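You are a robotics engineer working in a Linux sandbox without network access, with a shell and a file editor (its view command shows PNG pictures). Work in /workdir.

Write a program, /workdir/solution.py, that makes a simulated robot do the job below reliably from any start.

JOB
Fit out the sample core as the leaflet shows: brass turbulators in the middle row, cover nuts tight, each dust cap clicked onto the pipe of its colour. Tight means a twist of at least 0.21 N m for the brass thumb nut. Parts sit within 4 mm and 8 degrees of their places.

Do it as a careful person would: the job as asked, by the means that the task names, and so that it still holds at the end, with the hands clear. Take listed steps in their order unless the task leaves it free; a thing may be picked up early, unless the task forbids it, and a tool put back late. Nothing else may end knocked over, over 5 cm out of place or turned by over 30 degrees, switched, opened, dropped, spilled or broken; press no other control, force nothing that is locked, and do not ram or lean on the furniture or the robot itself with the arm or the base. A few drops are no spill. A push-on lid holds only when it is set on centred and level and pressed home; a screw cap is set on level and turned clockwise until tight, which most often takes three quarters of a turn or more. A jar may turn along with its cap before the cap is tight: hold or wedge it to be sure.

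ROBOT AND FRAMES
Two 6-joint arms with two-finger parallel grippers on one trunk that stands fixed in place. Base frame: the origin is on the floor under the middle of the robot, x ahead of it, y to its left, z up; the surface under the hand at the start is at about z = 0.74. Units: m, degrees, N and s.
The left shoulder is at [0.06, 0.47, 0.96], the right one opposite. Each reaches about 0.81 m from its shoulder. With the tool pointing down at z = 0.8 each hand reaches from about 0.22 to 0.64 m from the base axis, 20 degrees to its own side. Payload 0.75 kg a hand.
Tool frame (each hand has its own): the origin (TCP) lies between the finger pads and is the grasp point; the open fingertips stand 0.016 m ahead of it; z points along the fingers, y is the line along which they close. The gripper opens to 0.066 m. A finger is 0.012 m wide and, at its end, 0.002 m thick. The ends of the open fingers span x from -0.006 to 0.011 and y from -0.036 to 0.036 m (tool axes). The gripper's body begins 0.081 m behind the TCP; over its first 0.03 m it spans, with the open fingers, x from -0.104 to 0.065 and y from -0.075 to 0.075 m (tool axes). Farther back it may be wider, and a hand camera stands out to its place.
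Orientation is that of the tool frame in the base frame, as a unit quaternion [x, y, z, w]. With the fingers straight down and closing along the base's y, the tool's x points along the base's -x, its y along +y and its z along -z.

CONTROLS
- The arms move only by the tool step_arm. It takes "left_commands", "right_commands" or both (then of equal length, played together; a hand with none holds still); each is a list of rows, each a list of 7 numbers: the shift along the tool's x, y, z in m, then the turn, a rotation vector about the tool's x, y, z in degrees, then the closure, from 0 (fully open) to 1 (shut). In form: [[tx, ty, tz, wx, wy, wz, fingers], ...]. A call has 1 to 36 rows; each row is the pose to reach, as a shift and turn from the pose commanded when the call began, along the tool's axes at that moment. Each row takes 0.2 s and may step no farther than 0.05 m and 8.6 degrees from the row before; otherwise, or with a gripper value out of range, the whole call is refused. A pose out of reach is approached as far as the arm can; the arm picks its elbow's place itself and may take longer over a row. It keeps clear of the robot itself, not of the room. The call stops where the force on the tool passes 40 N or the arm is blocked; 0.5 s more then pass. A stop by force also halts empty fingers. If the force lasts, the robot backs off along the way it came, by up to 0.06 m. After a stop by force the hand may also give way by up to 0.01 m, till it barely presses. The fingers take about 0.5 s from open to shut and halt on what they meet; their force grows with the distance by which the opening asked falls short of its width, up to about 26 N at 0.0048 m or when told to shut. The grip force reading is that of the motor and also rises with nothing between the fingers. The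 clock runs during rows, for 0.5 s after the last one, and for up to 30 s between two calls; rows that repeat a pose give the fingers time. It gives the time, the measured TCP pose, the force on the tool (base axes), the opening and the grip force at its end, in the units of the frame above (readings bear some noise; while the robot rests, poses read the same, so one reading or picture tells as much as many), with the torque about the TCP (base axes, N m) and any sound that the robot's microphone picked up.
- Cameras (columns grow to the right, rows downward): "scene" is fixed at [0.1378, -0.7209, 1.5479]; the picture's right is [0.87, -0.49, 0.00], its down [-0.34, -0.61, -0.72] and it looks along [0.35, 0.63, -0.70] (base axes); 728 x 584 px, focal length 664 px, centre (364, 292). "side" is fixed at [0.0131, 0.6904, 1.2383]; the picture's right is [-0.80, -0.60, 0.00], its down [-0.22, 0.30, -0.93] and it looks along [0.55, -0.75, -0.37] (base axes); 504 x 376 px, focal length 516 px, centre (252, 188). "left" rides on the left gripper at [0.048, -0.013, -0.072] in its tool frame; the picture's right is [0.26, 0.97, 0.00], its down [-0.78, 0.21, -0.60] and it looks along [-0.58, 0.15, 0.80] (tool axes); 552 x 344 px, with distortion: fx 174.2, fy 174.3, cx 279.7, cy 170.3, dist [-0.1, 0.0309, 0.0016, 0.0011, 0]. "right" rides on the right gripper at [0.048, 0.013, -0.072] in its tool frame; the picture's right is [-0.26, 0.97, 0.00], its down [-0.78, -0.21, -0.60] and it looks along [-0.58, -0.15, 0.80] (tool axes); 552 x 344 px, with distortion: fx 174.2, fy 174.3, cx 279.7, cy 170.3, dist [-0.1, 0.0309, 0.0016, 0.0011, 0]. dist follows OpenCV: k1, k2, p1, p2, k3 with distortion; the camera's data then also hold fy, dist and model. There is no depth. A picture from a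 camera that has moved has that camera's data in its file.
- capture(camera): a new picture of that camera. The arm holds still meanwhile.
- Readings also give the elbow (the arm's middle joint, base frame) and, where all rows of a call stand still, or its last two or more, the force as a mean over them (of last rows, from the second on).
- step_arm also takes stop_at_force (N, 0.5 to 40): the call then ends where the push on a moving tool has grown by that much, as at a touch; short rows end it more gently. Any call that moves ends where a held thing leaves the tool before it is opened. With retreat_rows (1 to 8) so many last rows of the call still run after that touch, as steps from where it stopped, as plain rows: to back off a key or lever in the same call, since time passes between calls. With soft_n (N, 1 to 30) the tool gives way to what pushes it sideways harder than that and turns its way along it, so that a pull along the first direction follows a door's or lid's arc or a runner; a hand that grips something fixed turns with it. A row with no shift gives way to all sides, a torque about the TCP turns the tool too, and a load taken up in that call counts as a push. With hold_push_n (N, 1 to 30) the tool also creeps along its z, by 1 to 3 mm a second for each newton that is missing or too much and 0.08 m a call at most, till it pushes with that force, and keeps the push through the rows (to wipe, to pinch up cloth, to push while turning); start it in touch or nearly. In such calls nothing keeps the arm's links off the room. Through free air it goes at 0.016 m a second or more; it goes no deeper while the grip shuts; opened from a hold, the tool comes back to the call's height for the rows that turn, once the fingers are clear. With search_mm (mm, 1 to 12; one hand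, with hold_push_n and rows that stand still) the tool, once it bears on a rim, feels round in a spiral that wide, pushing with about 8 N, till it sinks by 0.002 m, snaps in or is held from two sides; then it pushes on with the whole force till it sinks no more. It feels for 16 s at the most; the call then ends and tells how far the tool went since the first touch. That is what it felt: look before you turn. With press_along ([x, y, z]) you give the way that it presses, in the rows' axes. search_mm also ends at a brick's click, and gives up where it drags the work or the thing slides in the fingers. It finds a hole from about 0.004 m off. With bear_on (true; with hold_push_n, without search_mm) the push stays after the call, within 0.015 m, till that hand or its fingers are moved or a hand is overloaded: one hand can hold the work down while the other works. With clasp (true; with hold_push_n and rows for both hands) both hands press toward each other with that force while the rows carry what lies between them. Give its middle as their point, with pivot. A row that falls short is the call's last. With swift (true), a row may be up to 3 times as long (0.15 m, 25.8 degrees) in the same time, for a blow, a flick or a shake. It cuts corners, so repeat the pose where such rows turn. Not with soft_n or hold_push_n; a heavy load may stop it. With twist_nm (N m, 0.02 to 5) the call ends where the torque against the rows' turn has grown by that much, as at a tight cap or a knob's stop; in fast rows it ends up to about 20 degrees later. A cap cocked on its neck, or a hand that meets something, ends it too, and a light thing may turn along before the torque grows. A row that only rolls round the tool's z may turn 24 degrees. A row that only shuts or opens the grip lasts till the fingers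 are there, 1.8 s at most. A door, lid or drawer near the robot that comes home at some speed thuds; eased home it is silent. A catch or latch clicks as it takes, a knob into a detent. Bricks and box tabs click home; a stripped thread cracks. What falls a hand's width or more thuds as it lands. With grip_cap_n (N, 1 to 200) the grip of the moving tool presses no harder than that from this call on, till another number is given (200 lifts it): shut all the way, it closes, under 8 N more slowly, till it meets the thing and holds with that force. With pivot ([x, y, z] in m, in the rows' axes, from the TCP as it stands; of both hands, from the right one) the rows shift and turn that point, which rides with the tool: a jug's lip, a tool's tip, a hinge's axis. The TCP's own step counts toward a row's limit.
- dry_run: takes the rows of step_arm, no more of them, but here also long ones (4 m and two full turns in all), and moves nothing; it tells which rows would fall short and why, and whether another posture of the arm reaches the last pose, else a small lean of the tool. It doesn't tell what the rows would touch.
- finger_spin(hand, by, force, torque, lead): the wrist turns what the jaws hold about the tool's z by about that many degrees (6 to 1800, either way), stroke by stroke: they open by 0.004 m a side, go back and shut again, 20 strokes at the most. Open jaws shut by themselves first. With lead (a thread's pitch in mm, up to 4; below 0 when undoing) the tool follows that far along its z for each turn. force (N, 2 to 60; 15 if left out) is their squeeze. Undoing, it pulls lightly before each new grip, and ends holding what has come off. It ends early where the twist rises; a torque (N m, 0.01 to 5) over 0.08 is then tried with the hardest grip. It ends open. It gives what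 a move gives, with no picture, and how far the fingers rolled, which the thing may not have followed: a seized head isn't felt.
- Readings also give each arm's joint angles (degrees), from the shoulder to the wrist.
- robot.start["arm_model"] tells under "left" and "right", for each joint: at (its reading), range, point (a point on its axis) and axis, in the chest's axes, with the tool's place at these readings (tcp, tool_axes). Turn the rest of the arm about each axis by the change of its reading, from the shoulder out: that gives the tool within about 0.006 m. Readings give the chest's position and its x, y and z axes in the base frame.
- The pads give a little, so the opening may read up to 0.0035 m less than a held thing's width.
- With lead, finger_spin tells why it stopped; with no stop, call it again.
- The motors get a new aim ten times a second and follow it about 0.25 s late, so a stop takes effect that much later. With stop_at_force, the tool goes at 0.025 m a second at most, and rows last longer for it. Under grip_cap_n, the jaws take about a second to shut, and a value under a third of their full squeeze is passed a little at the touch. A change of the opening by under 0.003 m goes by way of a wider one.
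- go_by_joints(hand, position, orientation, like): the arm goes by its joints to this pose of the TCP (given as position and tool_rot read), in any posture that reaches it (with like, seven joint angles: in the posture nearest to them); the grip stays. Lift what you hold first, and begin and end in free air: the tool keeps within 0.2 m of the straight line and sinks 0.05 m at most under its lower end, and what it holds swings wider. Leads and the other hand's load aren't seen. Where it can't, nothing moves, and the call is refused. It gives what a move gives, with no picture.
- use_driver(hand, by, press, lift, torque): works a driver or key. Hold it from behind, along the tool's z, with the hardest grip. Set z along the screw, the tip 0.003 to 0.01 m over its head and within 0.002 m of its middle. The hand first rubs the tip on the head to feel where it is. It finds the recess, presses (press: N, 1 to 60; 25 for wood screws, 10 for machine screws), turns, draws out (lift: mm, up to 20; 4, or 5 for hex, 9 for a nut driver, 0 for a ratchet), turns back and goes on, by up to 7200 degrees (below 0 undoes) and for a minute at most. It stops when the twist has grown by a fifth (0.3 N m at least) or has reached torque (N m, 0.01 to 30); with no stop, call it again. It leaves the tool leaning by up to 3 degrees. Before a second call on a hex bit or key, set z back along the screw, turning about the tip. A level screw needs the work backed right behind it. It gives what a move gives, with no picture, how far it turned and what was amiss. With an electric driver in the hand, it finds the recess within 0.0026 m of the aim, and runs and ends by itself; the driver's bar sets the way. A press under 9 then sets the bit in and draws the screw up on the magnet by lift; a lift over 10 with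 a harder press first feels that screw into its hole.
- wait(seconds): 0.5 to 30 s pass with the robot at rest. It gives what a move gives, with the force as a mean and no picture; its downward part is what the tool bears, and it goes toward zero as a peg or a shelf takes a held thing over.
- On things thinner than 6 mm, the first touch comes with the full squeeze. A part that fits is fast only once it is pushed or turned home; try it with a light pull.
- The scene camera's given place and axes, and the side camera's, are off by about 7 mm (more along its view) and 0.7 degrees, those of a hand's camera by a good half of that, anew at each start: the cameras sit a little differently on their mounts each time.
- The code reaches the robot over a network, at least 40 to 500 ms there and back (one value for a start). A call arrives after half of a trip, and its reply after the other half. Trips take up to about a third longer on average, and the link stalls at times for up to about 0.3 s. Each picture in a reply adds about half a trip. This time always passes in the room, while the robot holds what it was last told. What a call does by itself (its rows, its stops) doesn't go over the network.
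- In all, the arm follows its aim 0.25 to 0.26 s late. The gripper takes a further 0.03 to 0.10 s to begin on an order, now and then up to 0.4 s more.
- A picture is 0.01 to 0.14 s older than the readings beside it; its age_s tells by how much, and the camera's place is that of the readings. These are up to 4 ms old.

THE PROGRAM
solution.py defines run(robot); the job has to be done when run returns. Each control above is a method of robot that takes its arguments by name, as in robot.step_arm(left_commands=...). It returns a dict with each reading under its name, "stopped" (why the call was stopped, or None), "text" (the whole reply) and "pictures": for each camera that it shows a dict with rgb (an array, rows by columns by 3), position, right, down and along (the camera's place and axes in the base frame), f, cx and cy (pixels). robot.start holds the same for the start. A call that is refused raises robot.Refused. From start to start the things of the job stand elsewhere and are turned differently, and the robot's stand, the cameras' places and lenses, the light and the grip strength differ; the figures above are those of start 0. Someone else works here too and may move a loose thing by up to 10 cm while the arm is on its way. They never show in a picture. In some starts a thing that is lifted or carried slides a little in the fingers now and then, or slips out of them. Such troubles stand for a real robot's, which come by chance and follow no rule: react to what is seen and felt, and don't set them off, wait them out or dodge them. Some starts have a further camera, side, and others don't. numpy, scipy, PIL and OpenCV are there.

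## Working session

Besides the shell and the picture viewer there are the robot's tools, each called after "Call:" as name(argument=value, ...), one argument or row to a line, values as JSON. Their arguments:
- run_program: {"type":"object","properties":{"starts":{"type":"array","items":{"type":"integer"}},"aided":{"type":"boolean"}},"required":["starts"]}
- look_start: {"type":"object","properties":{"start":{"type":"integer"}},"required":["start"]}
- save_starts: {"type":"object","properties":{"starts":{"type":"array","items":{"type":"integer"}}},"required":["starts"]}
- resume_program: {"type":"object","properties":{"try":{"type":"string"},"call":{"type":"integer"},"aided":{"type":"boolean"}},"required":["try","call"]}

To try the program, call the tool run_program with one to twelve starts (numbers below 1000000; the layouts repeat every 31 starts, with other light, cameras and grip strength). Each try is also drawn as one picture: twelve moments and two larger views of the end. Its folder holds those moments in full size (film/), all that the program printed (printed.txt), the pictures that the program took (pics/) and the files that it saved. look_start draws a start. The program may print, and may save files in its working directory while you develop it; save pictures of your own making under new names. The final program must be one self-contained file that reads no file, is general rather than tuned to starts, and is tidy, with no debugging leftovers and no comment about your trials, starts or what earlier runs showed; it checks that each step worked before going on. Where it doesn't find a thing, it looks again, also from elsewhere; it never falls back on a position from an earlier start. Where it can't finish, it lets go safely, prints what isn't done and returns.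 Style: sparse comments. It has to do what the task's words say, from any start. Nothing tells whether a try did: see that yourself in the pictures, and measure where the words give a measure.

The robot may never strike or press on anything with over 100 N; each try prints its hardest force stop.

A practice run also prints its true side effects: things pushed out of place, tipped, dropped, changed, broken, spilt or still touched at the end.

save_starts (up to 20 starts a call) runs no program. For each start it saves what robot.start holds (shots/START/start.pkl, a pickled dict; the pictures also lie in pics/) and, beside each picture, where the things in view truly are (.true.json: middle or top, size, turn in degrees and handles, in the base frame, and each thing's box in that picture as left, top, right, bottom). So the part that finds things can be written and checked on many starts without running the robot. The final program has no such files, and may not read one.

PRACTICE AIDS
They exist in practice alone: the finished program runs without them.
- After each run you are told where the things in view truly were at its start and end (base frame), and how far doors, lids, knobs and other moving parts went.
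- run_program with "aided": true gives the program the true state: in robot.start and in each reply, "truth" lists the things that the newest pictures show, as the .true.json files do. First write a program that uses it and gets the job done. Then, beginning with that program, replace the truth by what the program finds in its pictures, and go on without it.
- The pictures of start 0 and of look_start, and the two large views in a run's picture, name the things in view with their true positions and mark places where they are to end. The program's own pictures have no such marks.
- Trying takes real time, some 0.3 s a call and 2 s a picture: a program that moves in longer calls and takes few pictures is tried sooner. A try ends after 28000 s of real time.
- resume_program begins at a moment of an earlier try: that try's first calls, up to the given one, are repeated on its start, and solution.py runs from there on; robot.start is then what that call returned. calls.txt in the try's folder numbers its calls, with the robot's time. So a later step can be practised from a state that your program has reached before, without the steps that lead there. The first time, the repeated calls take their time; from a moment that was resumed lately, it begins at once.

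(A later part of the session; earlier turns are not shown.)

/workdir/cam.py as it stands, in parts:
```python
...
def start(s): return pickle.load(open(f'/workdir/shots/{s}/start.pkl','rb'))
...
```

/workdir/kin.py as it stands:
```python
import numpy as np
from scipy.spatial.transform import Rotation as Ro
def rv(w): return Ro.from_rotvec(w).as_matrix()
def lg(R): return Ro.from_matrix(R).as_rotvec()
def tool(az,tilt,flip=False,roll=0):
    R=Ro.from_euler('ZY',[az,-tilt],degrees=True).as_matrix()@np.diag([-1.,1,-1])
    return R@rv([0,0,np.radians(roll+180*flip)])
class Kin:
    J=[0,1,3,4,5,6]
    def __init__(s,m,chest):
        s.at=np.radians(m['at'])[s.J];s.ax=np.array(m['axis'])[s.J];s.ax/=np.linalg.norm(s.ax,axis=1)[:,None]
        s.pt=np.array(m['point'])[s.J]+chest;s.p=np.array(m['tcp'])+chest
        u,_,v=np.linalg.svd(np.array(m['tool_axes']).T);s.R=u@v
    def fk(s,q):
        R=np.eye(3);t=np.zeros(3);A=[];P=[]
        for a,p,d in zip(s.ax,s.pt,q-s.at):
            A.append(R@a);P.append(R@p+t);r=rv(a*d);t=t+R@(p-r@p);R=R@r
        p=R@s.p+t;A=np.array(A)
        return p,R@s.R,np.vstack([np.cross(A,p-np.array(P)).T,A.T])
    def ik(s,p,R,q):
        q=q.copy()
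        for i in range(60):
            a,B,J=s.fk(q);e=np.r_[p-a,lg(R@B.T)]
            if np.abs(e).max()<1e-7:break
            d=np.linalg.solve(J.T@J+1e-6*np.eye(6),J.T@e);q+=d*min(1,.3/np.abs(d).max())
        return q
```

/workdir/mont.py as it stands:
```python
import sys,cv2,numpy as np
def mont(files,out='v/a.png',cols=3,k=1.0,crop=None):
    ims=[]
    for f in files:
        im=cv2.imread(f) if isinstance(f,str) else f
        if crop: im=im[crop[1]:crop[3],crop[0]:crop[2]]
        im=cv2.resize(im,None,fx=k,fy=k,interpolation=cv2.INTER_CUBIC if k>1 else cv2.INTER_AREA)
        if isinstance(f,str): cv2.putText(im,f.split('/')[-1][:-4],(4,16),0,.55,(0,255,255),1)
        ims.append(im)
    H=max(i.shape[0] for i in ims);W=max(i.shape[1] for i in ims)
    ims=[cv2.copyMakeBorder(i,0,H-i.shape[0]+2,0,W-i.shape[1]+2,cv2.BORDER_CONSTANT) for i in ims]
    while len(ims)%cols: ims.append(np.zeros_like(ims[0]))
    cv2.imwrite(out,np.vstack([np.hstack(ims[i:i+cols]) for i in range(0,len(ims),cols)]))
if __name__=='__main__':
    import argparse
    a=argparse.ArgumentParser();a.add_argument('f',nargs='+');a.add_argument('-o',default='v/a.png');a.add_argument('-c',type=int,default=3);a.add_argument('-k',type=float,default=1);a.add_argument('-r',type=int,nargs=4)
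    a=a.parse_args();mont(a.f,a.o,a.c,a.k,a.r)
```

Call:
run_program(
  starts=[0,2,9,13],
)

```text
start 0: the program ran to its end; ended at 191 s after 228 calls; force stops 0; side effects: none; picture: runs/005_start0/film.png
truly, at the start (base frame, m): steel turbulator middle [0.429, 0.25, 0.786], turned -86.0 degrees; steel turbulator middle [0.447, 0.172, 0.786], turned -77.0 degrees; steel turbulator middle [0.473, 0.261, 0.786], turned -68.0 degrees; steel turbulator middle [0.483, 0.222, 0.786], turned -86.0 degrees; steel turbulator middle [0.527, 0.232, 0.786], turned -77.0 degrees; steel turbulator middle [0.537, 0.194, 0.786], turned -68.0 degrees; steel turbulator middle [0.563, 0.282, 0.786], turned -86.0 degrees; steel turbulator middle [0.572, 0.243, 0.786], turned -77.0 degrees; brass turbulator middle [0.438, 0.211, 0.786], turned -68.0 degrees; brass turbulator middle [0.492, 0.183, 0.786], turned -86.0 degrees; brass turbulator middle [0.518, 0.271, 0.786], turned -77.0 degrees; header gasket middle [0.502, -0.328, 0.757], turned -75.0 degrees; header cover middle [0.675, -0.349, 0.765], turned -96.0 degrees; brass thumb nut middle [0.377, -0.04, 0.747], turned -120.0 degrees; brass thumb nut middle [0.282, -0.318, 0.747], turned -72.0 degrees; red dust cap middle [0.322, -0.043, 0.748], turned -20.0 degrees
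truly, at the end (base frame, m): steel turbulator middle [0.429, 0.25, 0.786], turned -86.0 degrees; steel turbulator middle [0.447, 0.172, 0.786], turned -77.0 degrees; steel turbulator middle [0.473, 0.261, 0.786], turned -68.0 degrees; steel turbulator middle [0.483, 0.222, 0.786], turned -86.0 degrees; steel turbulator middle [0.527, 0.232, 0.786], turned -77.0 degrees; steel turbulator middle [0.537, 0.194, 0.786], turned -68.0 degrees; steel turbulator middle [0.563, 0.282, 0.786], turned -86.0 degrees; steel turbulator middle [0.572, 0.243, 0.786], turned -77.0 degrees; brass turbulator middle [0.438, 0.211, 0.786], turned -68.0 degrees; brass turbulator middle [0.492, 0.183, 0.786], turned -86.0 degrees; brass turbulator middle [0.518, 0.271, 0.786], turned -77.0 degrees; header gasket middle [0.502, -0.328, 0.757], turned -75.0 degrees; header cover middle [0.675, -0.349, 0.765], turned -96.0 degrees; brass thumb nut middle [0.377, -0.04, 0.747], turned -120.0 degrees; brass thumb nut middle [0.282, -0.318, 0.747], turned -72.0 degrees; red dust cap middle [0.322, -0.043, 0.748], turned -20.0 degrees

start 2: the program ran to its end; ended at 230 s after 228 calls; force stops 0; side effects: none; picture: runs/005_start2/film.png
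truly, at the start (base frame, m): steel turbulator middle [0.369, 0.243, 0.786], turned -122.0 degrees; steel turbulator middle [0.338, 0.169, 0.786], turned -113.0 degrees; steel turbulator middle [0.411, 0.226, 0.786], turned -104.0 degrees; steel turbulator middle [0.396, 0.189, 0.786], turned -122.0 degrees; steel turbulator middle [0.438, 0.171, 0.786], turned -113.0 degrees; steel turbulator middle [0.423, 0.134, 0.786], turned -104.0 degrees; steel turbulator middle [0.496, 0.19, 0.786], turned -122.0 degrees; steel turbulator middle [0.481, 0.153, 0.786], turned -113.0 degrees; brass turbulator middle [0.353, 0.206, 0.786], turned -104.0 degrees; brass turbulator middle [0.38, 0.152, 0.786], turned -122.0 degrees; brass turbulator middle [0.454, 0.208, 0.786], turned -113.0 degrees; header gasket middle [0.44, -0.384, 0.757], turned -103.0 degrees; header cover middle [0.645, -0.34, 0.765], turned -80.0 degrees; brass thumb nut middle [0.37, -0.039, 0.747], turned -110.0 degrees; brass thumb nut middle [0.407, -0.144, 0.747], turned -46.0 degrees; red dust cap middle [0.396, 0.021, 0.748], turned -54.0 degrees
truly, at the end (base frame, m): steel turbulator middle [0.369, 0.243, 0.786], turned -122.0 degrees; steel turbulator middle [0.338, 0.169, 0.786], turned -113.0 degrees; steel turbulator middle [0.411, 0.226, 0.786], turned -104.0 degrees; steel turbulator middle [0.396, 0.189, 0.786], turned -122.0 degrees; steel turbulator middle [0.438, 0.171, 0.786], turned -113.0 degrees; steel turbulator middle [0.423, 0.134, 0.786], turned -104.0 degrees; steel turbulator middle [0.496, 0.19, 0.786], turned -122.0 degrees; steel turbulator middle [0.481, 0.153, 0.786], turned -113.0 degrees; brass turbulator middle [0.353, 0.206, 0.786], turned -104.0 degrees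; brass turbulator middle [0.38, 0.152, 0.786], turned -122.0 degrees; brass turbulator middle [0.454, 0.208, 0.786], turned -113.0 degrees; header gasket middle [0.44, -0.384, 0.757], turned -103.0 degrees; header cover middle [0.645, -0.34, 0.765], turned -80.0 degrees; brass thumb nut middle [0.37, -0.039, 0.747], turned -110.0 degrees; brass thumb nut middle [0.407, -0.144, 0.747], turned -46.0 degrees; red dust cap middle [0.396, 0.021, 0.748], turned -54.0 degrees

start 9: the program ran to its end; ended at 162 s after 228 calls; force stops 0; side effects: none; picture: runs/005_start9/film.png
truly, at the start (base frame, m): steel turbulator middle [0.394, 0.232, 0.786], turned -107.0 degrees; steel turbulator middle [0.383, 0.153, 0.786], turned -98.0 degrees; steel turbulator middle [0.44, 0.225, 0.786], turned -89.0 degrees; steel turbulator middle [0.434, 0.186, 0.786], turned -107.0 degrees; steel turbulator middle [0.48, 0.179, 0.786], turned -98.0 degrees; steel turbulator middle [0.474, 0.14, 0.786], turned -89.0 degrees; steel turbulator middle [0.531, 0.212, 0.786], turned -107.0 degrees; steel turbulator middle [0.525, 0.173, 0.786], turned -98.0 degrees; brass turbulator middle [0.388, 0.193, 0.786], turned -89.0 degrees; brass turbulator middle [0.428, 0.146, 0.786], turned -107.0 degrees; brass turbulator middle [0.485, 0.219, 0.786], turned -98.0 degrees; header gasket middle [0.429, -0.325, 0.757], turned -70.0 degrees; header cover middle [0.644, -0.363, 0.765], turned -79.0 degrees; brass thumb nut middle [0.373, -0.041, 0.747], turned -114.0 degrees; brass thumb nut middle [0.418, -0.105, 0.747], turned -69.0 degrees; red dust cap middle [0.474, 0.07, 0.748], turned -65.0 degrees
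truly, at the end (base frame, m): steel turbulator middle [0.394, 0.232, 0.786], turned -107.0 degrees; steel turbulator middle [0.383, 0.153, 0.786], turned -98.0 degrees; steel turbulator middle [0.44, 0.225, 0.786], turned -89.0 degrees; steel turbulator middle [0.434, 0.186, 0.786], turned -107.0 degrees; steel turbulator middle [0.48, 0.179, 0.786], turned -98.0 degrees; steel turbulator middle [0.474, 0.14, 0.786], turned -89.0 degrees; steel turbulator middle [0.531, 0.212, 0.786], turned -107.0 degrees; steel turbulator middle [0.525, 0.173, 0.786], turned -98.0 degrees; brass turbulator middle [0.388, 0.193, 0.786], turned -89.0 degrees; brass turbulator middle [0.428, 0.146, 0.786], turned -107.0 degrees; brass turbulator middle [0.485, 0.219, 0.786], turned -98.0 degrees; header gasket middle [0.429, -0.325, 0.757], turned -70.0 degrees; header cover middle [0.644, -0.363, 0.765], turned -79.0 degrees; brass thumb nut middle [0.373, -0.041, 0.747], turned -114.0 degrees; brass thumb nut middle [0.418, -0.105, 0.747], turned -69.0 degrees; red dust cap middle [0.474, 0.07, 0.748], turned -65.0 degrees

start 13: the program ran to its end; ended at 205 s after 228 calls; force stops 0; side effects: none; picture: runs/005_start13/film.png
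truly, at the start (base frame, m): steel turbulator middle [0.457, 0.296, 0.786], turned -124.0 degrees; steel turbulator middle [0.423, 0.224, 0.786], turned -115.0 degrees; steel turbulator middle [0.499, 0.277, 0.786], turned -106.0 degrees; steel turbulator middle [0.482, 0.241, 0.786], turned -124.0 degrees; steel turbulator middle [0.523, 0.221, 0.786], turned -115.0 degrees; steel turbulator middle [0.506, 0.185, 0.786], turned -106.0 degrees; steel turbulator middle [0.582, 0.237, 0.786], turned -124.0 degrees; steel turbulator middle [0.565, 0.201, 0.786], turned -115.0 degrees; brass turbulator middle [0.44, 0.26, 0.786], turned -106.0 degrees; brass turbulator middle [0.465, 0.204, 0.786], turned -124.0 degrees; brass turbulator middle [0.54, 0.257, 0.786], turned -115.0 degrees; header gasket middle [0.384, -0.325, 0.757], turned -105.0 degrees; header cover middle [0.641, -0.344, 0.765], turned -93.0 degrees; brass thumb nut middle [0.365, -0.098, 0.747], turned -111.0 degrees; brass thumb nut middle [0.432, -0.103, 0.747], turned -119.0 degrees; red dust cap middle [0.35, -0.159, 0.748], turned -147.0 degrees
truly, at the end (base frame, m): steel turbulator middle [0.457, 0.296, 0.786], turned -124.0 degrees; steel turbulator middle [0.423, 0.224, 0.786], turned -115.0 degrees; steel turbulator middle [0.499, 0.277, 0.786], turned -106.0 degrees; steel turbulator middle [0.482, 0.241, 0.786], turned -124.0 degrees; steel turbulator middle [0.523, 0.221, 0.786], turned -115.0 degrees; steel turbulator middle [0.506, 0.185, 0.786], turned -106.0 degrees; steel turbulator middle [0.582, 0.237, 0.786], turned -124.0 degrees; steel turbulator middle [0.565, 0.201, 0.786], turned -115.0 degrees; brass turbulator middle [0.44, 0.26, 0.786], turned -106.0 degrees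; brass turbulator middle [0.465, 0.204, 0.786], turned -124.0 degrees; brass turbulator middle [0.54, 0.257, 0.786], turned -115.0 degrees; header gasket middle [0.384, -0.325, 0.757], turned -105.0 degrees; header cover middle [0.641, -0.344, 0.765], turned -93.0 degrees; brass thumb nut middle [0.365, -0.098, 0.747], turned -111.0 degrees; brass thumb nut middle [0.432, -0.103, 0.747], turned -119.0 degrees; red dust cap middle [0.35, -0.159, 0.748], turned -147.0 degrees
```

```bash
cd /workdir; ls -l --time-style=full-iso runs/005*/printed.txt; grep -v ^wig runs/005_start0/log.txt | cut -c1-220
```

```text
-rw-r--r-- 1 agent agent 0 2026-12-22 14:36:08.599504526 +0000 runs/005_start0/printed.txt
-rw-r--r-- 1 agent agent 0 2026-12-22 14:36:10.252820637 +0000 runs/005_start13/printed.txt
-rw-r--r-- 1 agent agent 0 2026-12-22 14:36:08.243426177 +0000 runs/005_start2/printed.txt
-rw-r--r-- 1 agent agent 0 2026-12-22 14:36:06.500289769 +0000 runs/005_start9/printed.txt
 r [ 0.25 -0.4   1.  ] e [0.4 0.8 1.4] dq [-0.51  0.08 -0.32  0.71  0.24 -0.67] F [4.5, 2.9, 1.6] [-0.06, 0.11, -0.03]  [ 20. -29. 129.   1.  80.  -0.] t 2.4 w3.2 
 l [ 0.5  -0.02  0.95] e [-2.2  1.7  1.3] dq [ 0.09 -0.28  0.   -0.21  0.97  0.14] F [-6.3, 5.8, -0.3] [0.15, 0.06, 0.02]  [48. 42. 53. -0. 51.  0.] t 4.8 w2.7 
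 l [ 0.5  -0.02  0.91] e [-0.5  0.1  9.1] dq [-0.04 -0.73 -0.32  0.3   0.78 -0.1 ] F [0.1, -1.2, 2.2] [0.09, 0.03, -0.01]  [48. 43. 58.  0. 44. -0.] t 6.2 w1.3 
 l [ 0.52 -0.04  0.9 ] e [-1.5 -1.1  4.2] dq [ 0.15 -0.32 -0.24  0.04  0.58 -0.07] F [0.3, -0.5, 2.4] [0.1, 0.12, 0.0]  [48. 46. 60.  0. 29. -0.] t 47.8 w1.2 
 l [ 0.54 -0.06  0.92] e [-3.4  0.6  0.5] dq [ 0.1  -0.56  0.68  0.74  0.39 -0.52] F [-4.4, 5.1, 0.4] [0.16, 0.09, -0.01]  [48. 47. 58.  1. 20. -1.] t 49.2 w1.3 
 l [0.5 0.  0.9] e [ -2.9   0.2 -23.1] dq [ 0.17  2.13 -0.1  -0.04 -0.05  0.34] F [1.2, -2.2, -3.5] [-0.01, -0.1, 0.02]  [ 41.  45.  64.  32.  43. -52.] t 50.9 w1.6 
 l [0.5  0.   0.91] e [0.  1.5 1.5] dq [-0.28 -0.47  0.45  0.91 -0.31 -0.8 ] F [-4.5, 6.7, 0.1] [-0.11, -0.02, -0.05]  [ 53.  41.  65. -30.  43.  49.] t 53.2 w2.0 
 l [ 0.52 -0.02  0.94] e [-2.1  0.5  2.6] dq [ 0.19 -0.7   0.88 -0.46 -0.39  0.31] F [-6.2, 6.3, -0.2] [-0.08, -0.09, -0.01]  [47. 42. 57.  1. 41. -2.] t 55.0 w1.6 
 l [ 0.5  -0.02  0.94] e [  0.   -0.1 -21.9] dq [ 0.2   2.25 -0.69 -1.03  0.51  4.09] F [6.4, -7.7, -0.1] [-0.01, 0.06, 0.03]  [  48.   42.   62.   -1.   39. -175.] t 60.5 w4.6 
 l [ 0.52 -0.04  0.9 ] e [-2.3  0.6  1.8] dq [ 0.4  -0.5   0.47 -2.03  0.27  4.8 ] F [-3.7, 4.0, 0.8] [0.09, 0.13, 0.01]  [  48.   46.   61.   -2.   29. -174.] t 61.9 w1.1 
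 l [0.5 0.  0.9] e [ -5.   -4.5 -20.7] dq [ 1.12  2.1  -0.3  -2.68 -0.39  6.43] F [6.8, -7.8, -1.3] [-0.13, -0.03, 0.03]  [  48.   43.   65.   -1.   38. -175.] t 63.2 w1.0 
 l [0.48 0.2  0.94] e [ -8.7  -3.8 -10.6] dq [ 1.16  0.25  1.55 -0.7  -1.23  3.27] F [5.0, -4.3, -1.9] [0.0, -0.14, 0.04]  [  29.   13.  106.   21.   30. -122.] t 67.1 w2.9 
 l [0.48 0.2  0.89] e [-11.1  -3.2   0. ] dq [ 0.92 -1.73  3.23  1.95 -2.31  0.03] F [-6.1, 2.0, 0.3] [0.06, -0.13, 0.06]  [ 23.  21. 103.  44.  42. -83.] t 69.5 w2.3 
 l [0.5  0.17 0.88] e [-11.1   1.8   0.1] dq [ 0.28 -2.08  4.    2.43 -2.29 -0.13] F [-5.8, 3.6, 0.6] [-0.03, -0.06, 0.07]  [ 25.  27.  96.  43.  42. -78.] t 70.7 w0.9 
 l [0.46 0.22 0.9 ] e [-13.3  -1.8 -11.6] dq [ 0.32 -0.23  2.79  1.85 -1.24  1.85] F [-2.4, 1.8, -3.0] [-0.08, -0.06, 0.01]  [ 32.  27.  85.   2.  69. -43.] t 72.6 w1.7 
 l [0.46 0.22 0.9 ] e [-10.1  -3.7 -10.3] dq [ 0.81  0.53  0.99  1.   -0.11  2.37] F [3.7, -2.8, -1.1] [-0.09, -0.08, -0.02]  [ 39.  20.  98. -19.  52.  64.] t 75.9 w2.7 
 l [0.44 0.2  0.9 ] e [-11.4  -4.6   0.9] dq [ 0.61 -1.94  3.59  2.28 -2.35  0.94] F [-5.8, 2.2, -0.3] [-0.02, -0.09, 0.1]  [  24.   23.   95.   35.   64. -101.] t 80.0 w3.4 
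 l [0.45 0.2  0.91] e [ -9.8  -2.6 -12.2] dq [ 0.46  0.33  2.33  1.84 -1.41  0.38] F [6.6, -3.1, -0.8] [0.05, 0.09, -0.06]  [ 24.  20. 100.  36.  53. -84.] t 81.5 w1.1 
 l [0.3 0.4 1. ] e [-11.6 -10.6  -3.6] dq [ 1.98 -1.14  1.68  1.48 -0.18  3.24] F [4.5, -1.7, 0.7] [-0.07, -0.1, 0.02]  [ 18. -20. 123.   1.  78.  -1.] t 112.9 w3.2 
 r [ 0.52 -0.1   0.94] e [-2.  -2.1  1.3] dq [-0.12 -0.43  0.33  0.34  0.52  0.18] F [-4.9, -5.0, -0.1] [-0.12, 0.15, -0.01]  [38. 29. 76.  1. 46. -2.] t 115.8 w2.8 
 r [ 0.55 -0.05  0.9 ] e [-3.8 -2.3 -0.2] dq [ 0.07 -0.52  0.58 -0.01  0.87  0.24] F [-5.8, -4.7, 0.0] [-0.13, 0.1, -0.01]  [41. 38. 72. -1. 31.  2.] t 117.1 w1.1 
 r [ 0.53 -0.08  0.9 ] e [-2.7  2.4  1.7] dq [ 0.25 -0.2   0.07  0.28  0.18  0.32] F [-8.7, -4.8, 0.1] [0.03, -0.08, -0.02]  [ 34.  40.  66.  22.  52. -46.] t 118.9 w1.5 
 r [ 0.53 -0.1   0.9 ] e [-1.4 -1.5 -6.1] dq [-0.21  0.34  0.29  0.82 -0.04 -0.73] F [-4.5, -4.7, -1.6] [0.11, -0.07, 0.03]  [ 43.  37.  72. -21.  48.  44.] t 121.4 w2.1 
 r [ 0.5  -0.12  0.9 ] e [-2.3  0.8  0.6] dq [ 0.06 -0.46  0.73  0.47 -0.43 -0.01] F [-7.7, -5.9, -0.8] [0.07, -0.12, -0.01]  [38. 38. 64.  1. 68. -2.] t 123.3 w1.5 
 r [ 0.52 -0.1   0.91] e [ -0.4  -1.  -16.4] dq [-0.21  1.97 -0.77  0.6   0.81 -0.37] F [8.5, 6.4, 0.6] [-0.06, 0.06, 0.01]  [38. 36. 71.  1. 50. -2.] t 124.6 w1.0 
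 r [ 0.48 -0.3   0.88] e [-1.3  3.6 -9.7] dq [ 0.14  1.52 -0.5   1.3   0.13 -1.19] F [5.4, 3.7, -1.0] [-0.04, 0.14, -0.04]  [ 24.  17. 108.  -7.  37.  18.] t 156.9 w1.3 
 r [ 0.48 -0.33  0.87] e [-3.   2.1  0.8] dq [ 0.07 -0.45  0.69  1.05 -0.18 -0.7 ] F [-6.5, 0.0, 0.8] [0.01, -0.16, -0.04]  [ 12.  17. 108.  23.  44. -63.] t 159.2 w1.7 
 r [ 0.44 -0.33  0.9 ] e [-3.1 -1.7 -8.6] dq [-0.47  0.86  0.55  0.88 -0.19 -1.09] F [-1.9, -0.9, -3.5] [0.06, -0.09, -0.02]  [ 20.  16. 102.   1.  63.   9.] t 161.5 w1.7 
 r [ 0.66 -0.34  0.88] e [-4.5  4.3 -3. ] dq [ 0.22  0.03  0.18  1.29  0.83 -0.39] F [-8.0, -1.8, 0.8] [0.0, 0.13, -0.06]  [13. 38. 72. -1. 40.  3.] t 163.7 w1.7 
 r [ 0.66 -0.34  0.88] e [-3.4  3.3 -1.9] dq [ 0.18 -0.28  0.96  0.78 -0.26 -0.  ] F [-11.0, -0.9, -0.6] [-0.04, -0.12, -0.02]  [  6.  43.  63.  26.  54. -56.] t 165.8 w1.6 
 r [ 0.64 -0.34  0.9 ] e [ -2.9  -0.2 -10. ] dq [-0.28  0.44  0.79  1.22 -0.65 -0.37] F [-6.0, -2.2, -2.1] [0.08, -0.08, 0.06]  [ 18.  37.  72. -23.  50.  50.] t 168.6 w2.1 
 r [ 0.4  -0.3   0.95] e [ 3.3 -0.5 -4.1] dq [-0.5   0.93 -0.43  0.43 -0.19 -0.3 ] F [5.9, 3.1, -0.2] [0.01, -0.11, -0.01]  [ 26.   8. 102.   0.  70.  26.] t 170.9 w1.7 
 r [ 0.4  -0.3   0.95] e [ 2.  -0.5 -4.3] dq [-0.39  0.83 -0.25  0.38 -0.12 -0.17] F [6.4, 3.0, -0.3] [0.04, -0.16, -0.02]  [ 26.   8. 102.   0.  70.  26.] t 172.2 w1.0 
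 l [0.3 0.4 1. ] e [-14.1  -8.   -2.6] dq [ 1.58 -1.82  2.04  1.48  0.13  3.43] F [-0.4, -0.8, 0.6] [0.01, 0.01, 0.01]  [ 18. -21. 124.   1.  78.  -0.] t 173.7 w1.3 
 r [ 0.4  -0.3   0.95] e [ 0.1  0.  -4.1] dq [-0.43  0.82 -0.26  0.86  0.33 -0.95] F [3.9, 1.8, -1.2] [0.04, -0.06, 0.0]  [ 26.   8. 102.   1.  71.  26.] t 175.4 w1.3 
 l [0.3 0.4 1. ] e [-14.3  -8.1  -2.5] dq [ 1.6  -1.78  1.99  1.5   0.26  3.34] F [0.4, -1.3, 0.1] [0.06, 0.05, -0.02]  [ 18. -21. 123.   1.  78.  -0.] t 177.2 w1.2 
 r [ 0.4  -0.3   0.95] e [-0.2 -0.1 -3.8] dq [-0.35  0.71 -0.18  0.7   0.3  -0.81] F [2.4, 2.4, -1.2] [0.02, -0.01, -0.02]  [ 26.   8. 102.   1.  71.  26.] t 178.9 w1.2 
 l [0.3 0.4 1. ] e [-14.1  -7.5  -2.6] dq [ 1.45 -1.77  2.    1.5   0.24  3.19] F [1.6, -0.6, -0.2] [0.03, 0.01, -0.03]  [ 18. -21. 123.   1.  78.  -1.] t 180.4 w1.0 
 r [ 0.4  -0.3   0.95] e [-0.4 -0.3 -3.6] dq [-0.36  0.65 -0.14  0.7   0.32 -0.71] F [3.4, 1.7, -0.7] [-0.02, -0.01, 0.03]  [ 26.   8. 102.   1.  71.  26.] t 182.1 w1.0 
 l [0.3 0.4 1. ] e [-14.3  -7.6  -2.6] dq [ 1.39 -1.81  2.04  1.61  0.23  3.11] F [1.8, 0.0, -0.3] [0.05, 0.05, 0.02]  [ 18. -21. 124.   2.  78.  -1.] t 183.8 w1.1 
 r [ 0.4  -0.3   0.95] e [-0.5 -0.4 -3.6] dq [-0.37  0.63 -0.11  0.7   0.31 -0.72] F [3.9, 1.7, 0.3] [0.01, -0.02, 0.0]  [ 26.   8. 102.   1.  71.  26.] t 185.6 w1.2 
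 l [0.3 0.4 1. ] e [-14.4  -7.5  -2.7] dq [ 1.49 -1.9   2.13  1.48  0.13  3.34] F [1.3, -0.6, -0.4] [0.03, 0.03, 0.03]  [ 18. -21. 124.   1.  78.  -0.] t 187.3 w1.2 
 r [ 0.4  -0.3   0.95] e [-0.5 -0.5 -3.2] dq [-0.38  0.59 -0.14  0.7   0.38 -0.73] F [1.4, 0.5, -1.7] [0.03, -0.09, 0.03]  [ 26.   8. 102.   1.  71.  26.] t 188.8 w1.0 
 l [0.3 0.4 1. ] e [-14.5  -7.7  -2.7] dq [ 1.54 -1.91  2.14  1.48  0.13  3.39] F [0.6, -0.9, -0.7] [0.05, 0.01, 0.0]  [ 18. -21. 124.   1.  78.  -0.] t 190.5 w1.1 
```

```bash
cd /workdir; python3 -c "import matplotlib; print(matplotlib.__version__)"; cat > t2.py <<'EOF'
import pickle,numpy as np,cv2
from kin import *
from cam import *
np.set_printoptions(precision=2,suppress=True,linewidth=200)
def plot(series,W=330,H=260,xr=(-3,3),yr=(-3,3)):
    im=np.full((H,W,3),255,np.uint8)
    f=lambda x,y:(int((x-xr[0])/(xr[1]-xr[0])*W),int(H-(y-yr[0])/(yr[1]-yr[0])*H))
    for v in range(-5,6):
        cv2.line(im,f(v,yr[0]),f(v,yr[1]),(200,200,200) if v else (0,0,0));cv2.line(im,f(xr[0],v),f(xr[1],v),(200,200,200) if v else (0,0,0))
    for (x,y),c in zip(series,[(255,0,0),(0,150,0),(0,0,255),(0,0,0)]):
        for a,b in zip(x,y): cv2.circle(im,f(a,b),2,c,-1)
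    return im
if __name__=='__main__':
  rows=[]
  for h,seg in (('left',0),('right',0)):
    S=[[] for _ in range(6)]
    for s in (0,2,9,13):
        L=[m for m in pickle.load(open(f'runs/005_start{s}/log.pkl','rb')) if m[0]=='move' and m[1]==h]
        L=L[1:42] if h=='left' else L[6:37]
        qc=np.degrees([m[4] for m in L]);q=np.array([m[6][h+'_joint angles'] for m in L])[:,Kin.J]
        for j in range(6): S[j].append((qc[1:,j]-q[:-1,j],q[1:,j]-q[:-1,j]))
    rows.append(np.hstack([plot(S[j],xr=(-4,4),yr=(-2,2)) for j in range(6)]))
  cv2.imwrite('v/a.png',np.vstack(rows))
EOF
python3 t2.py
```

```text
Traceback (most recent call last):
  File "<string>", line 1, in <module>
    import matplotlib; print(matplotlib.__version__)
    ^^^^^^^^^^^^^^^^^
ModuleNotFoundError: No module named 'matplotlib'
```

View /workdir/v/a.png

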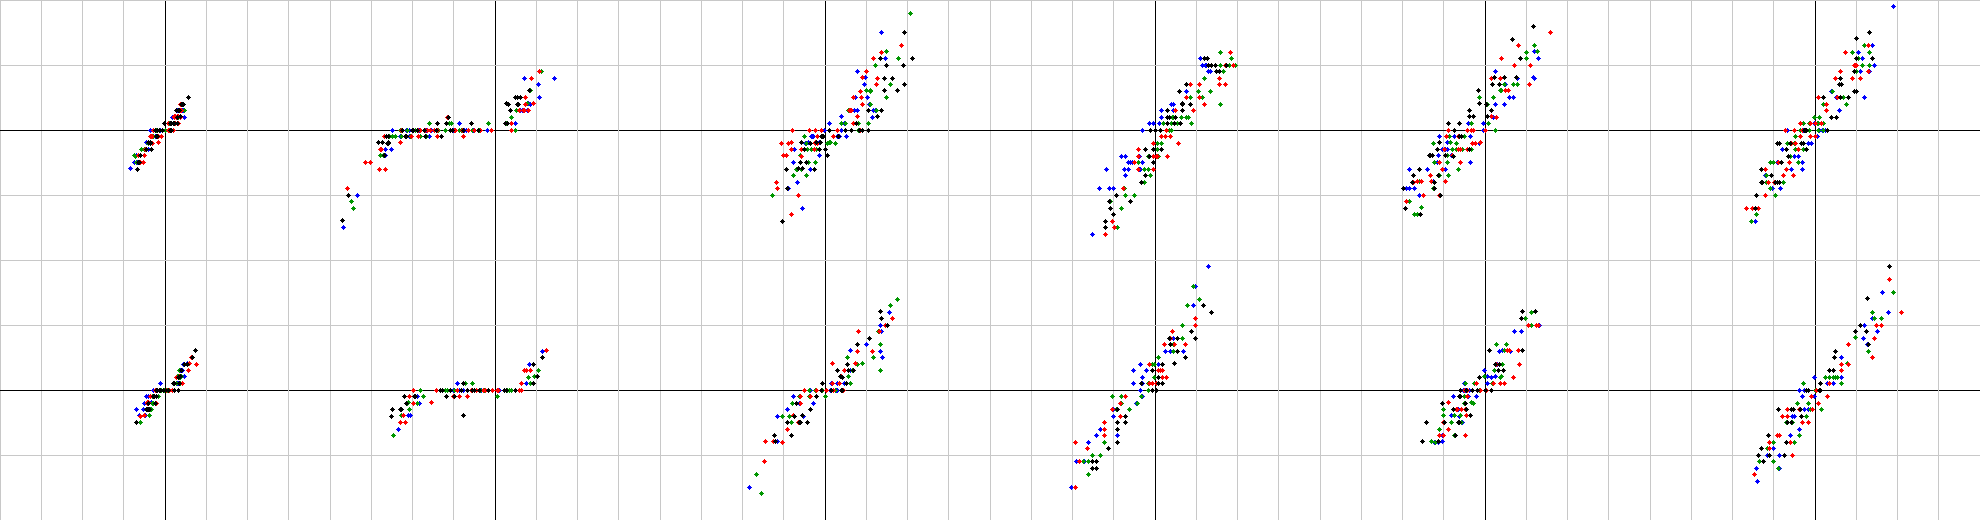

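```bash
cd /workdir; cat > t3.py <<'EOF'
import pickle,numpy as np,cv2
from kin import *
from cam import *
np.set_printoptions(precision=2,suppress=True,linewidth=220,formatter={'float':lambda x:'%6.2f'%x})
s=9;h='left';k=Kin(start(s)['arm_model'][h],np.array([0,0,.96]))
L=[m for m in pickle.load(open(f'runs/005_start{s}/log.pkl','rb')) if m[0]=='move' and m[1]==h][1:42]
q0=np.degrees(L[0][4])
for m in L[:30]:
    q=np.array(m[6][h+'_joint angles'])[Kin.J];p,R,J=k.fk(np.radians(q))
    tau=J.T@np.r_[m[6][h+'_force'],m[6][h+'_moment']]
    print(np.degrees(m[4])-q0,q-np.degrees(m[4]),tau,(p-m[6][h+'_position'])*1e3,np.degrees(lg(R@Ro.from_quat(m[6][h+'_tool_rot']).as_matrix().T)))
EOF
python3 t3.py
```

```text
[  0.00   0.00   0.00   0.00   0.00   0.00] [  0.11  -0.07  -1.31  -0.63   1.33   0.51] [  0.31  -1.67  -1.34   0.08  -0.44   0.03] [ -0.09  -0.31  -0.06] [ -0.08  -0.04  -0.05]
[  0.48   0.66   0.54   0.30   0.30   0.16] [ -0.17  -0.23  -0.55  -0.63   0.43   0.25] [  0.01  -1.42  -1.29  -0.04  -0.49  -0.03] [  0.33   0.10  -0.46] [  0.05   0.09   0.07]
[  0.54   0.84   0.68   1.50   0.90   1.36] [ -0.04  -0.41  -0.20  -0.63   0.03   0.05] [ -0.21  -0.55  -0.10  -0.10  -0.00  -0.04] [ -0.29  -0.29   0.15] [  0.09  -0.02  -0.03]
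[  0.78   1.50   1.76   0.90   1.50   1.96] [ -0.08  -0.17  -0.48  -0.43   0.03  -0.05] [ -0.51  -1.02  -0.31  -0.12   0.02  -0.01] [ -0.17  -0.19  -0.23] [ -0.10   0.03  -0.04]
[  0.54   0.18   1.49  -0.30   0.90   1.80] [ -0.04   1.35  -0.31  -0.13   0.53   0.01] [  0.47  -0.27  -1.13   0.15  -0.70   0.03] [ -0.02  -0.29   0.27] [ -0.01  -0.04  -0.11]
[  0.42  -1.14   0.95  -0.46  -0.30   1.20] [ -0.02   2.57   0.03  -0.17   0.93   0.11] [ -0.27   2.20   1.27  -0.07   0.43  -0.04] [  0.21   0.35  -0.26] [  0.07   0.01   0.06]
[ -0.06  -1.32   0.81  -1.66  -0.46   0.60] [  0.16   2.45  -0.02  -0.37   0.59   0.71] [ -0.29   2.81   1.97   0.04   0.73   0.07] [ -0.06   0.32   0.36] [  0.04  -0.01   0.04]
[ -0.12  -1.65   0.54  -1.96  -0.76   0.44] [  0.23   2.48  -0.05  -0.47   0.89   0.37] [  0.30   2.24   1.44   0.13   0.50   0.04] [ -0.28  -0.03   0.13] [  0.07   0.04  -0.08]
[ -0.18  -1.83   0.40  -1.36  -1.36  -0.16] [  0.19   2.05   0.09  -0.57   0.49   0.17] [  0.05   0.33  -1.49  -0.02  -1.19  -0.01] [ -0.27  -0.21   0.23] [ -0.04   0.03  -0.09]
[ -0.30  -1.17  -0.68  -1.06  -1.66  -1.36] [  0.11   1.39   0.37  -0.17   0.39   0.17] [ -0.23   1.21   0.95  -0.01   0.47   0.03] [ -0.64  -0.15  -0.18] [ -0.00  -0.00   0.03]
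[ -0.78   0.15  -0.95  -0.46  -0.46  -1.96] [  0.09   0.07  -0.36  -0.27   0.49   0.07] [ -0.11   0.69   2.34  -0.05   1.59  -0.02] [ -0.09  -0.32   0.51] [ -0.07  -0.03   0.05]
[ -0.30   0.81  -1.49  -0.16   0.74  -1.80] [  0.01  -0.29   0.08  -0.77   0.29   0.41] [ -0.06   0.64   2.56   0.01   1.81  -0.00] [ -0.02  -0.60   0.65] [ -0.09  -0.13  -0.02]
[ -0.06   1.47  -0.41   0.44   1.04  -1.50] [ -0.13  -0.55  -0.10  -0.37  -0.01   0.21] [ -0.33  -1.78  -1.31  -0.07  -0.51   0.01] [  0.09   0.11  -0.45] [  0.04  -0.01   0.07]
[  0.06   1.80   0.13   1.64   1.20  -0.30] [ -0.05  -0.08  -0.34  -0.77   0.63   0.01] [ -0.52   0.20   1.54  -0.17   1.06  -0.04] [ -0.48  -0.10  -0.57] [  0.10  -0.04  -0.13]
[  0.30   2.13   0.67   1.04   1.50  -0.00] [ -0.09  -0.31  -0.38  -0.27   0.33   0.01] [  0.18  -1.52  -1.38   0.07  -0.60   0.01] [ -0.08  -0.08  -0.36] [  0.05  -0.02  -0.03]
[  0.54   1.47   1.21   0.74   0.30   0.30] [ -0.13   0.35  -0.52  -0.47   0.73   0.11] [ -0.19  -1.32  -1.17  -0.07  -0.43  -0.04] [  0.19   0.13  -0.57] [  0.07   0.08  -0.06]
[  0.66   0.15   1.48   0.58  -0.30   0.90] [ -0.15   1.67  -0.59  -0.71   0.63   0.31] [  0.09  -0.57  -1.54   0.04  -0.94   0.02] [  0.37   0.11  -0.17] [  0.01  -0.04  -0.03]
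[  0.72  -0.02   1.75  -0.62  -0.60  -0.30] [ -0.21   1.85  -0.86  -0.01   0.83   0.31] [  0.34   0.05  -0.99   0.12  -0.81   0.03] [  0.17   0.37  -0.38] [  0.09   0.01   0.10]
[  0.60  -0.20   0.67  -1.82  -0.76  -0.46] [ -0.09   1.93   0.02  -0.41   0.69   0.27] [ -0.12   1.52   1.45  -0.01   0.76   0.01] [  0.47   0.37   0.50] [ -0.10   0.01   0.02]
[  0.36  -0.53   0.13  -1.98  -1.96  -0.76] [  0.05   2.26   0.26  -0.35   0.79   0.37] [  0.05   2.44   1.61   0.03   0.60  -0.00] [  0.16   0.07   0.01] [  0.07  -0.09   0.00]
[ -0.12  -1.85  -0.41  -1.82  -0.76  -0.92] [  0.03   2.68  -0.50  -0.21   0.69  -0.17] [ -0.58   1.07   0.04  -0.17  -0.28  -0.02] [  0.02   0.06   0.19] [ -0.02  -0.03   0.08]
[ -0.36  -2.18  -1.49  -1.66   0.44  -1.08] [  0.27   2.51   0.18  -0.47   0.09   0.09] [  0.23   2.91   1.84   0.09   0.45  -0.00] [ -0.28  -0.34   0.02] [  0.08  -0.04  -0.04]
[ -0.60  -1.52  -0.41  -1.36   1.64  -1.68] [  0.11   1.75  -0.10  -0.27  -0.11   0.09] [  0.19   0.50  -1.00  -0.00  -1.05  -0.04] [ -0.30   0.19  -0.13] [  0.01  -0.01   0.07]
[ -0.12  -1.34   0.67  -0.16   1.80  -1.98] [ -0.07   1.57  -0.08  -0.47  -0.07   0.09] [  0.03   0.16  -1.77   0.00  -1.39   0.02] [ -0.41  -0.25  -0.19] [  0.06  -0.04  -0.06]
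[  0.12  -1.17   1.21   0.44   0.60  -0.78] [ -0.11   1.29  -0.32  -0.37   0.43  -0.31] [ -0.04  -0.59  -1.72  -0.05  -1.09  -0.04] [ -0.15  -0.42   0.86] [ -0.14   0.05  -0.08]
[  0.24  -0.84   1.48   1.64   0.44  -0.48] [ -0.03   0.96  -0.29  -0.87   0.29   0.29] [ -0.03  -0.58  -1.55  -0.03  -1.05  -0.01] [  0.16   0.21   0.24] [ -0.00  -0.08   0.02]
[  0.30  -0.51   0.40   1.04   0.14   0.72] [  0.00   0.63   0.79  -0.27   0.09  -0.11] [ -0.79   1.60   2.05  -0.13   1.17   0.01] [ -0.52  -0.53   0.30] [ -0.12   0.12  -0.05]
[  0.54   0.81   0.25   0.74  -1.06   1.92] [ -0.04  -0.39   0.53  -0.57   0.49  -0.01] [ -0.39   0.22   2.27  -0.09   1.82  -0.01] [ -0.04   0.09   0.23] [ -0.05  -0.06   0.08]
[  0.66   1.14  -0.02   0.14  -1.22   0.72] [ -0.06  -0.42   0.60  -0.37   0.35   0.59] [  0.21   0.38   2.37   0.12   1.85   0.04] [ -0.10  -0.37   0.89] [ -0.09   0.01  -0.05]
[  0.73   1.47  -0.29  -0.46  -1.82   0.12] [ -0.12  -0.35   0.67  -0.47   0.15   0.59] [ -0.18   0.08   1.18   0.05   1.01   0.05] [  0.07   0.28  -0.78] [  0.11   0.17   0.03]
```

```bash
cd /workdir; python3 -c "
from cam import *
from mont import mont
L=[m for m in pickle.load(open('runs/005_start9/log.pkl','rb')) if m[0]=='pic']
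ims=[]
for m in L[-12:]:
    if m[1]=='right' or m[3]>.06:
        im=m[2]['pictures'][m[1]]['rgb'][...,::-1];print(m[1],m[3],m[2]['pictures'][m[1]]['f'],m[2]['pictures'][m[1]]['cx'],m[2]['pictures'][m[1]]['cy'])
        ims.append((255*(im/255.)**.55).astype(np.uint8))
mont([ims[0],ims[1]],'v/a.png',1,3)
mont([ims[2],ims[3],ims[4],ims[6]],'v/b.png',2,1.8)
for s in range(0,31,5):
    p=start(s)['pictures']['left'];print(p['f'],p['fy'],p['cx'],p['cy'],p['dist'],p['rgb'].shape)
"
```

```text
right 0.0662 174.2 279.7 170.3
left 0.0659 174.2 279.7 170.3
right 0.0499 174.2 279.7 170.3
right 0.0331 174.2 279.7 170.3
right 0.017 174.2 279.7 170.3
right 0.0059 174.2 279.7 170.3
right 0.0001 174.2 279.7 170.3
174.2 174.3 279.7 170.3 [-0.1     0.0309  0.0016  0.0011  0.    ] (344, 552, 3)
174.2 174.3 279.7 170.3 [-0.1     0.0309  0.0016  0.0011  0.    ] (344, 552, 3)
174.2 174.3 279.7 170.3 [-0.1     0.0309  0.0016  0.0011  0.    ] (344, 552, 3)
174.2 174.3 279.7 170.3 [-0.1     0.0309  0.0016  0.0011  0.    ] (344, 552, 3)
174.2 174.3 279.7 170.3 [-0.1     0.0309  0.0016  0.0011  0.    ] (344, 552, 3)
174.2 174.3 279.7 170.3 [-0.1     0.0309  0.0016  0.0011  0.    ] (344, 552, 3)
174.2 174.3 279.7 170.3 [-0.1     0.0309  0.0016  0.0011  0.    ] (344, 552, 3)
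```

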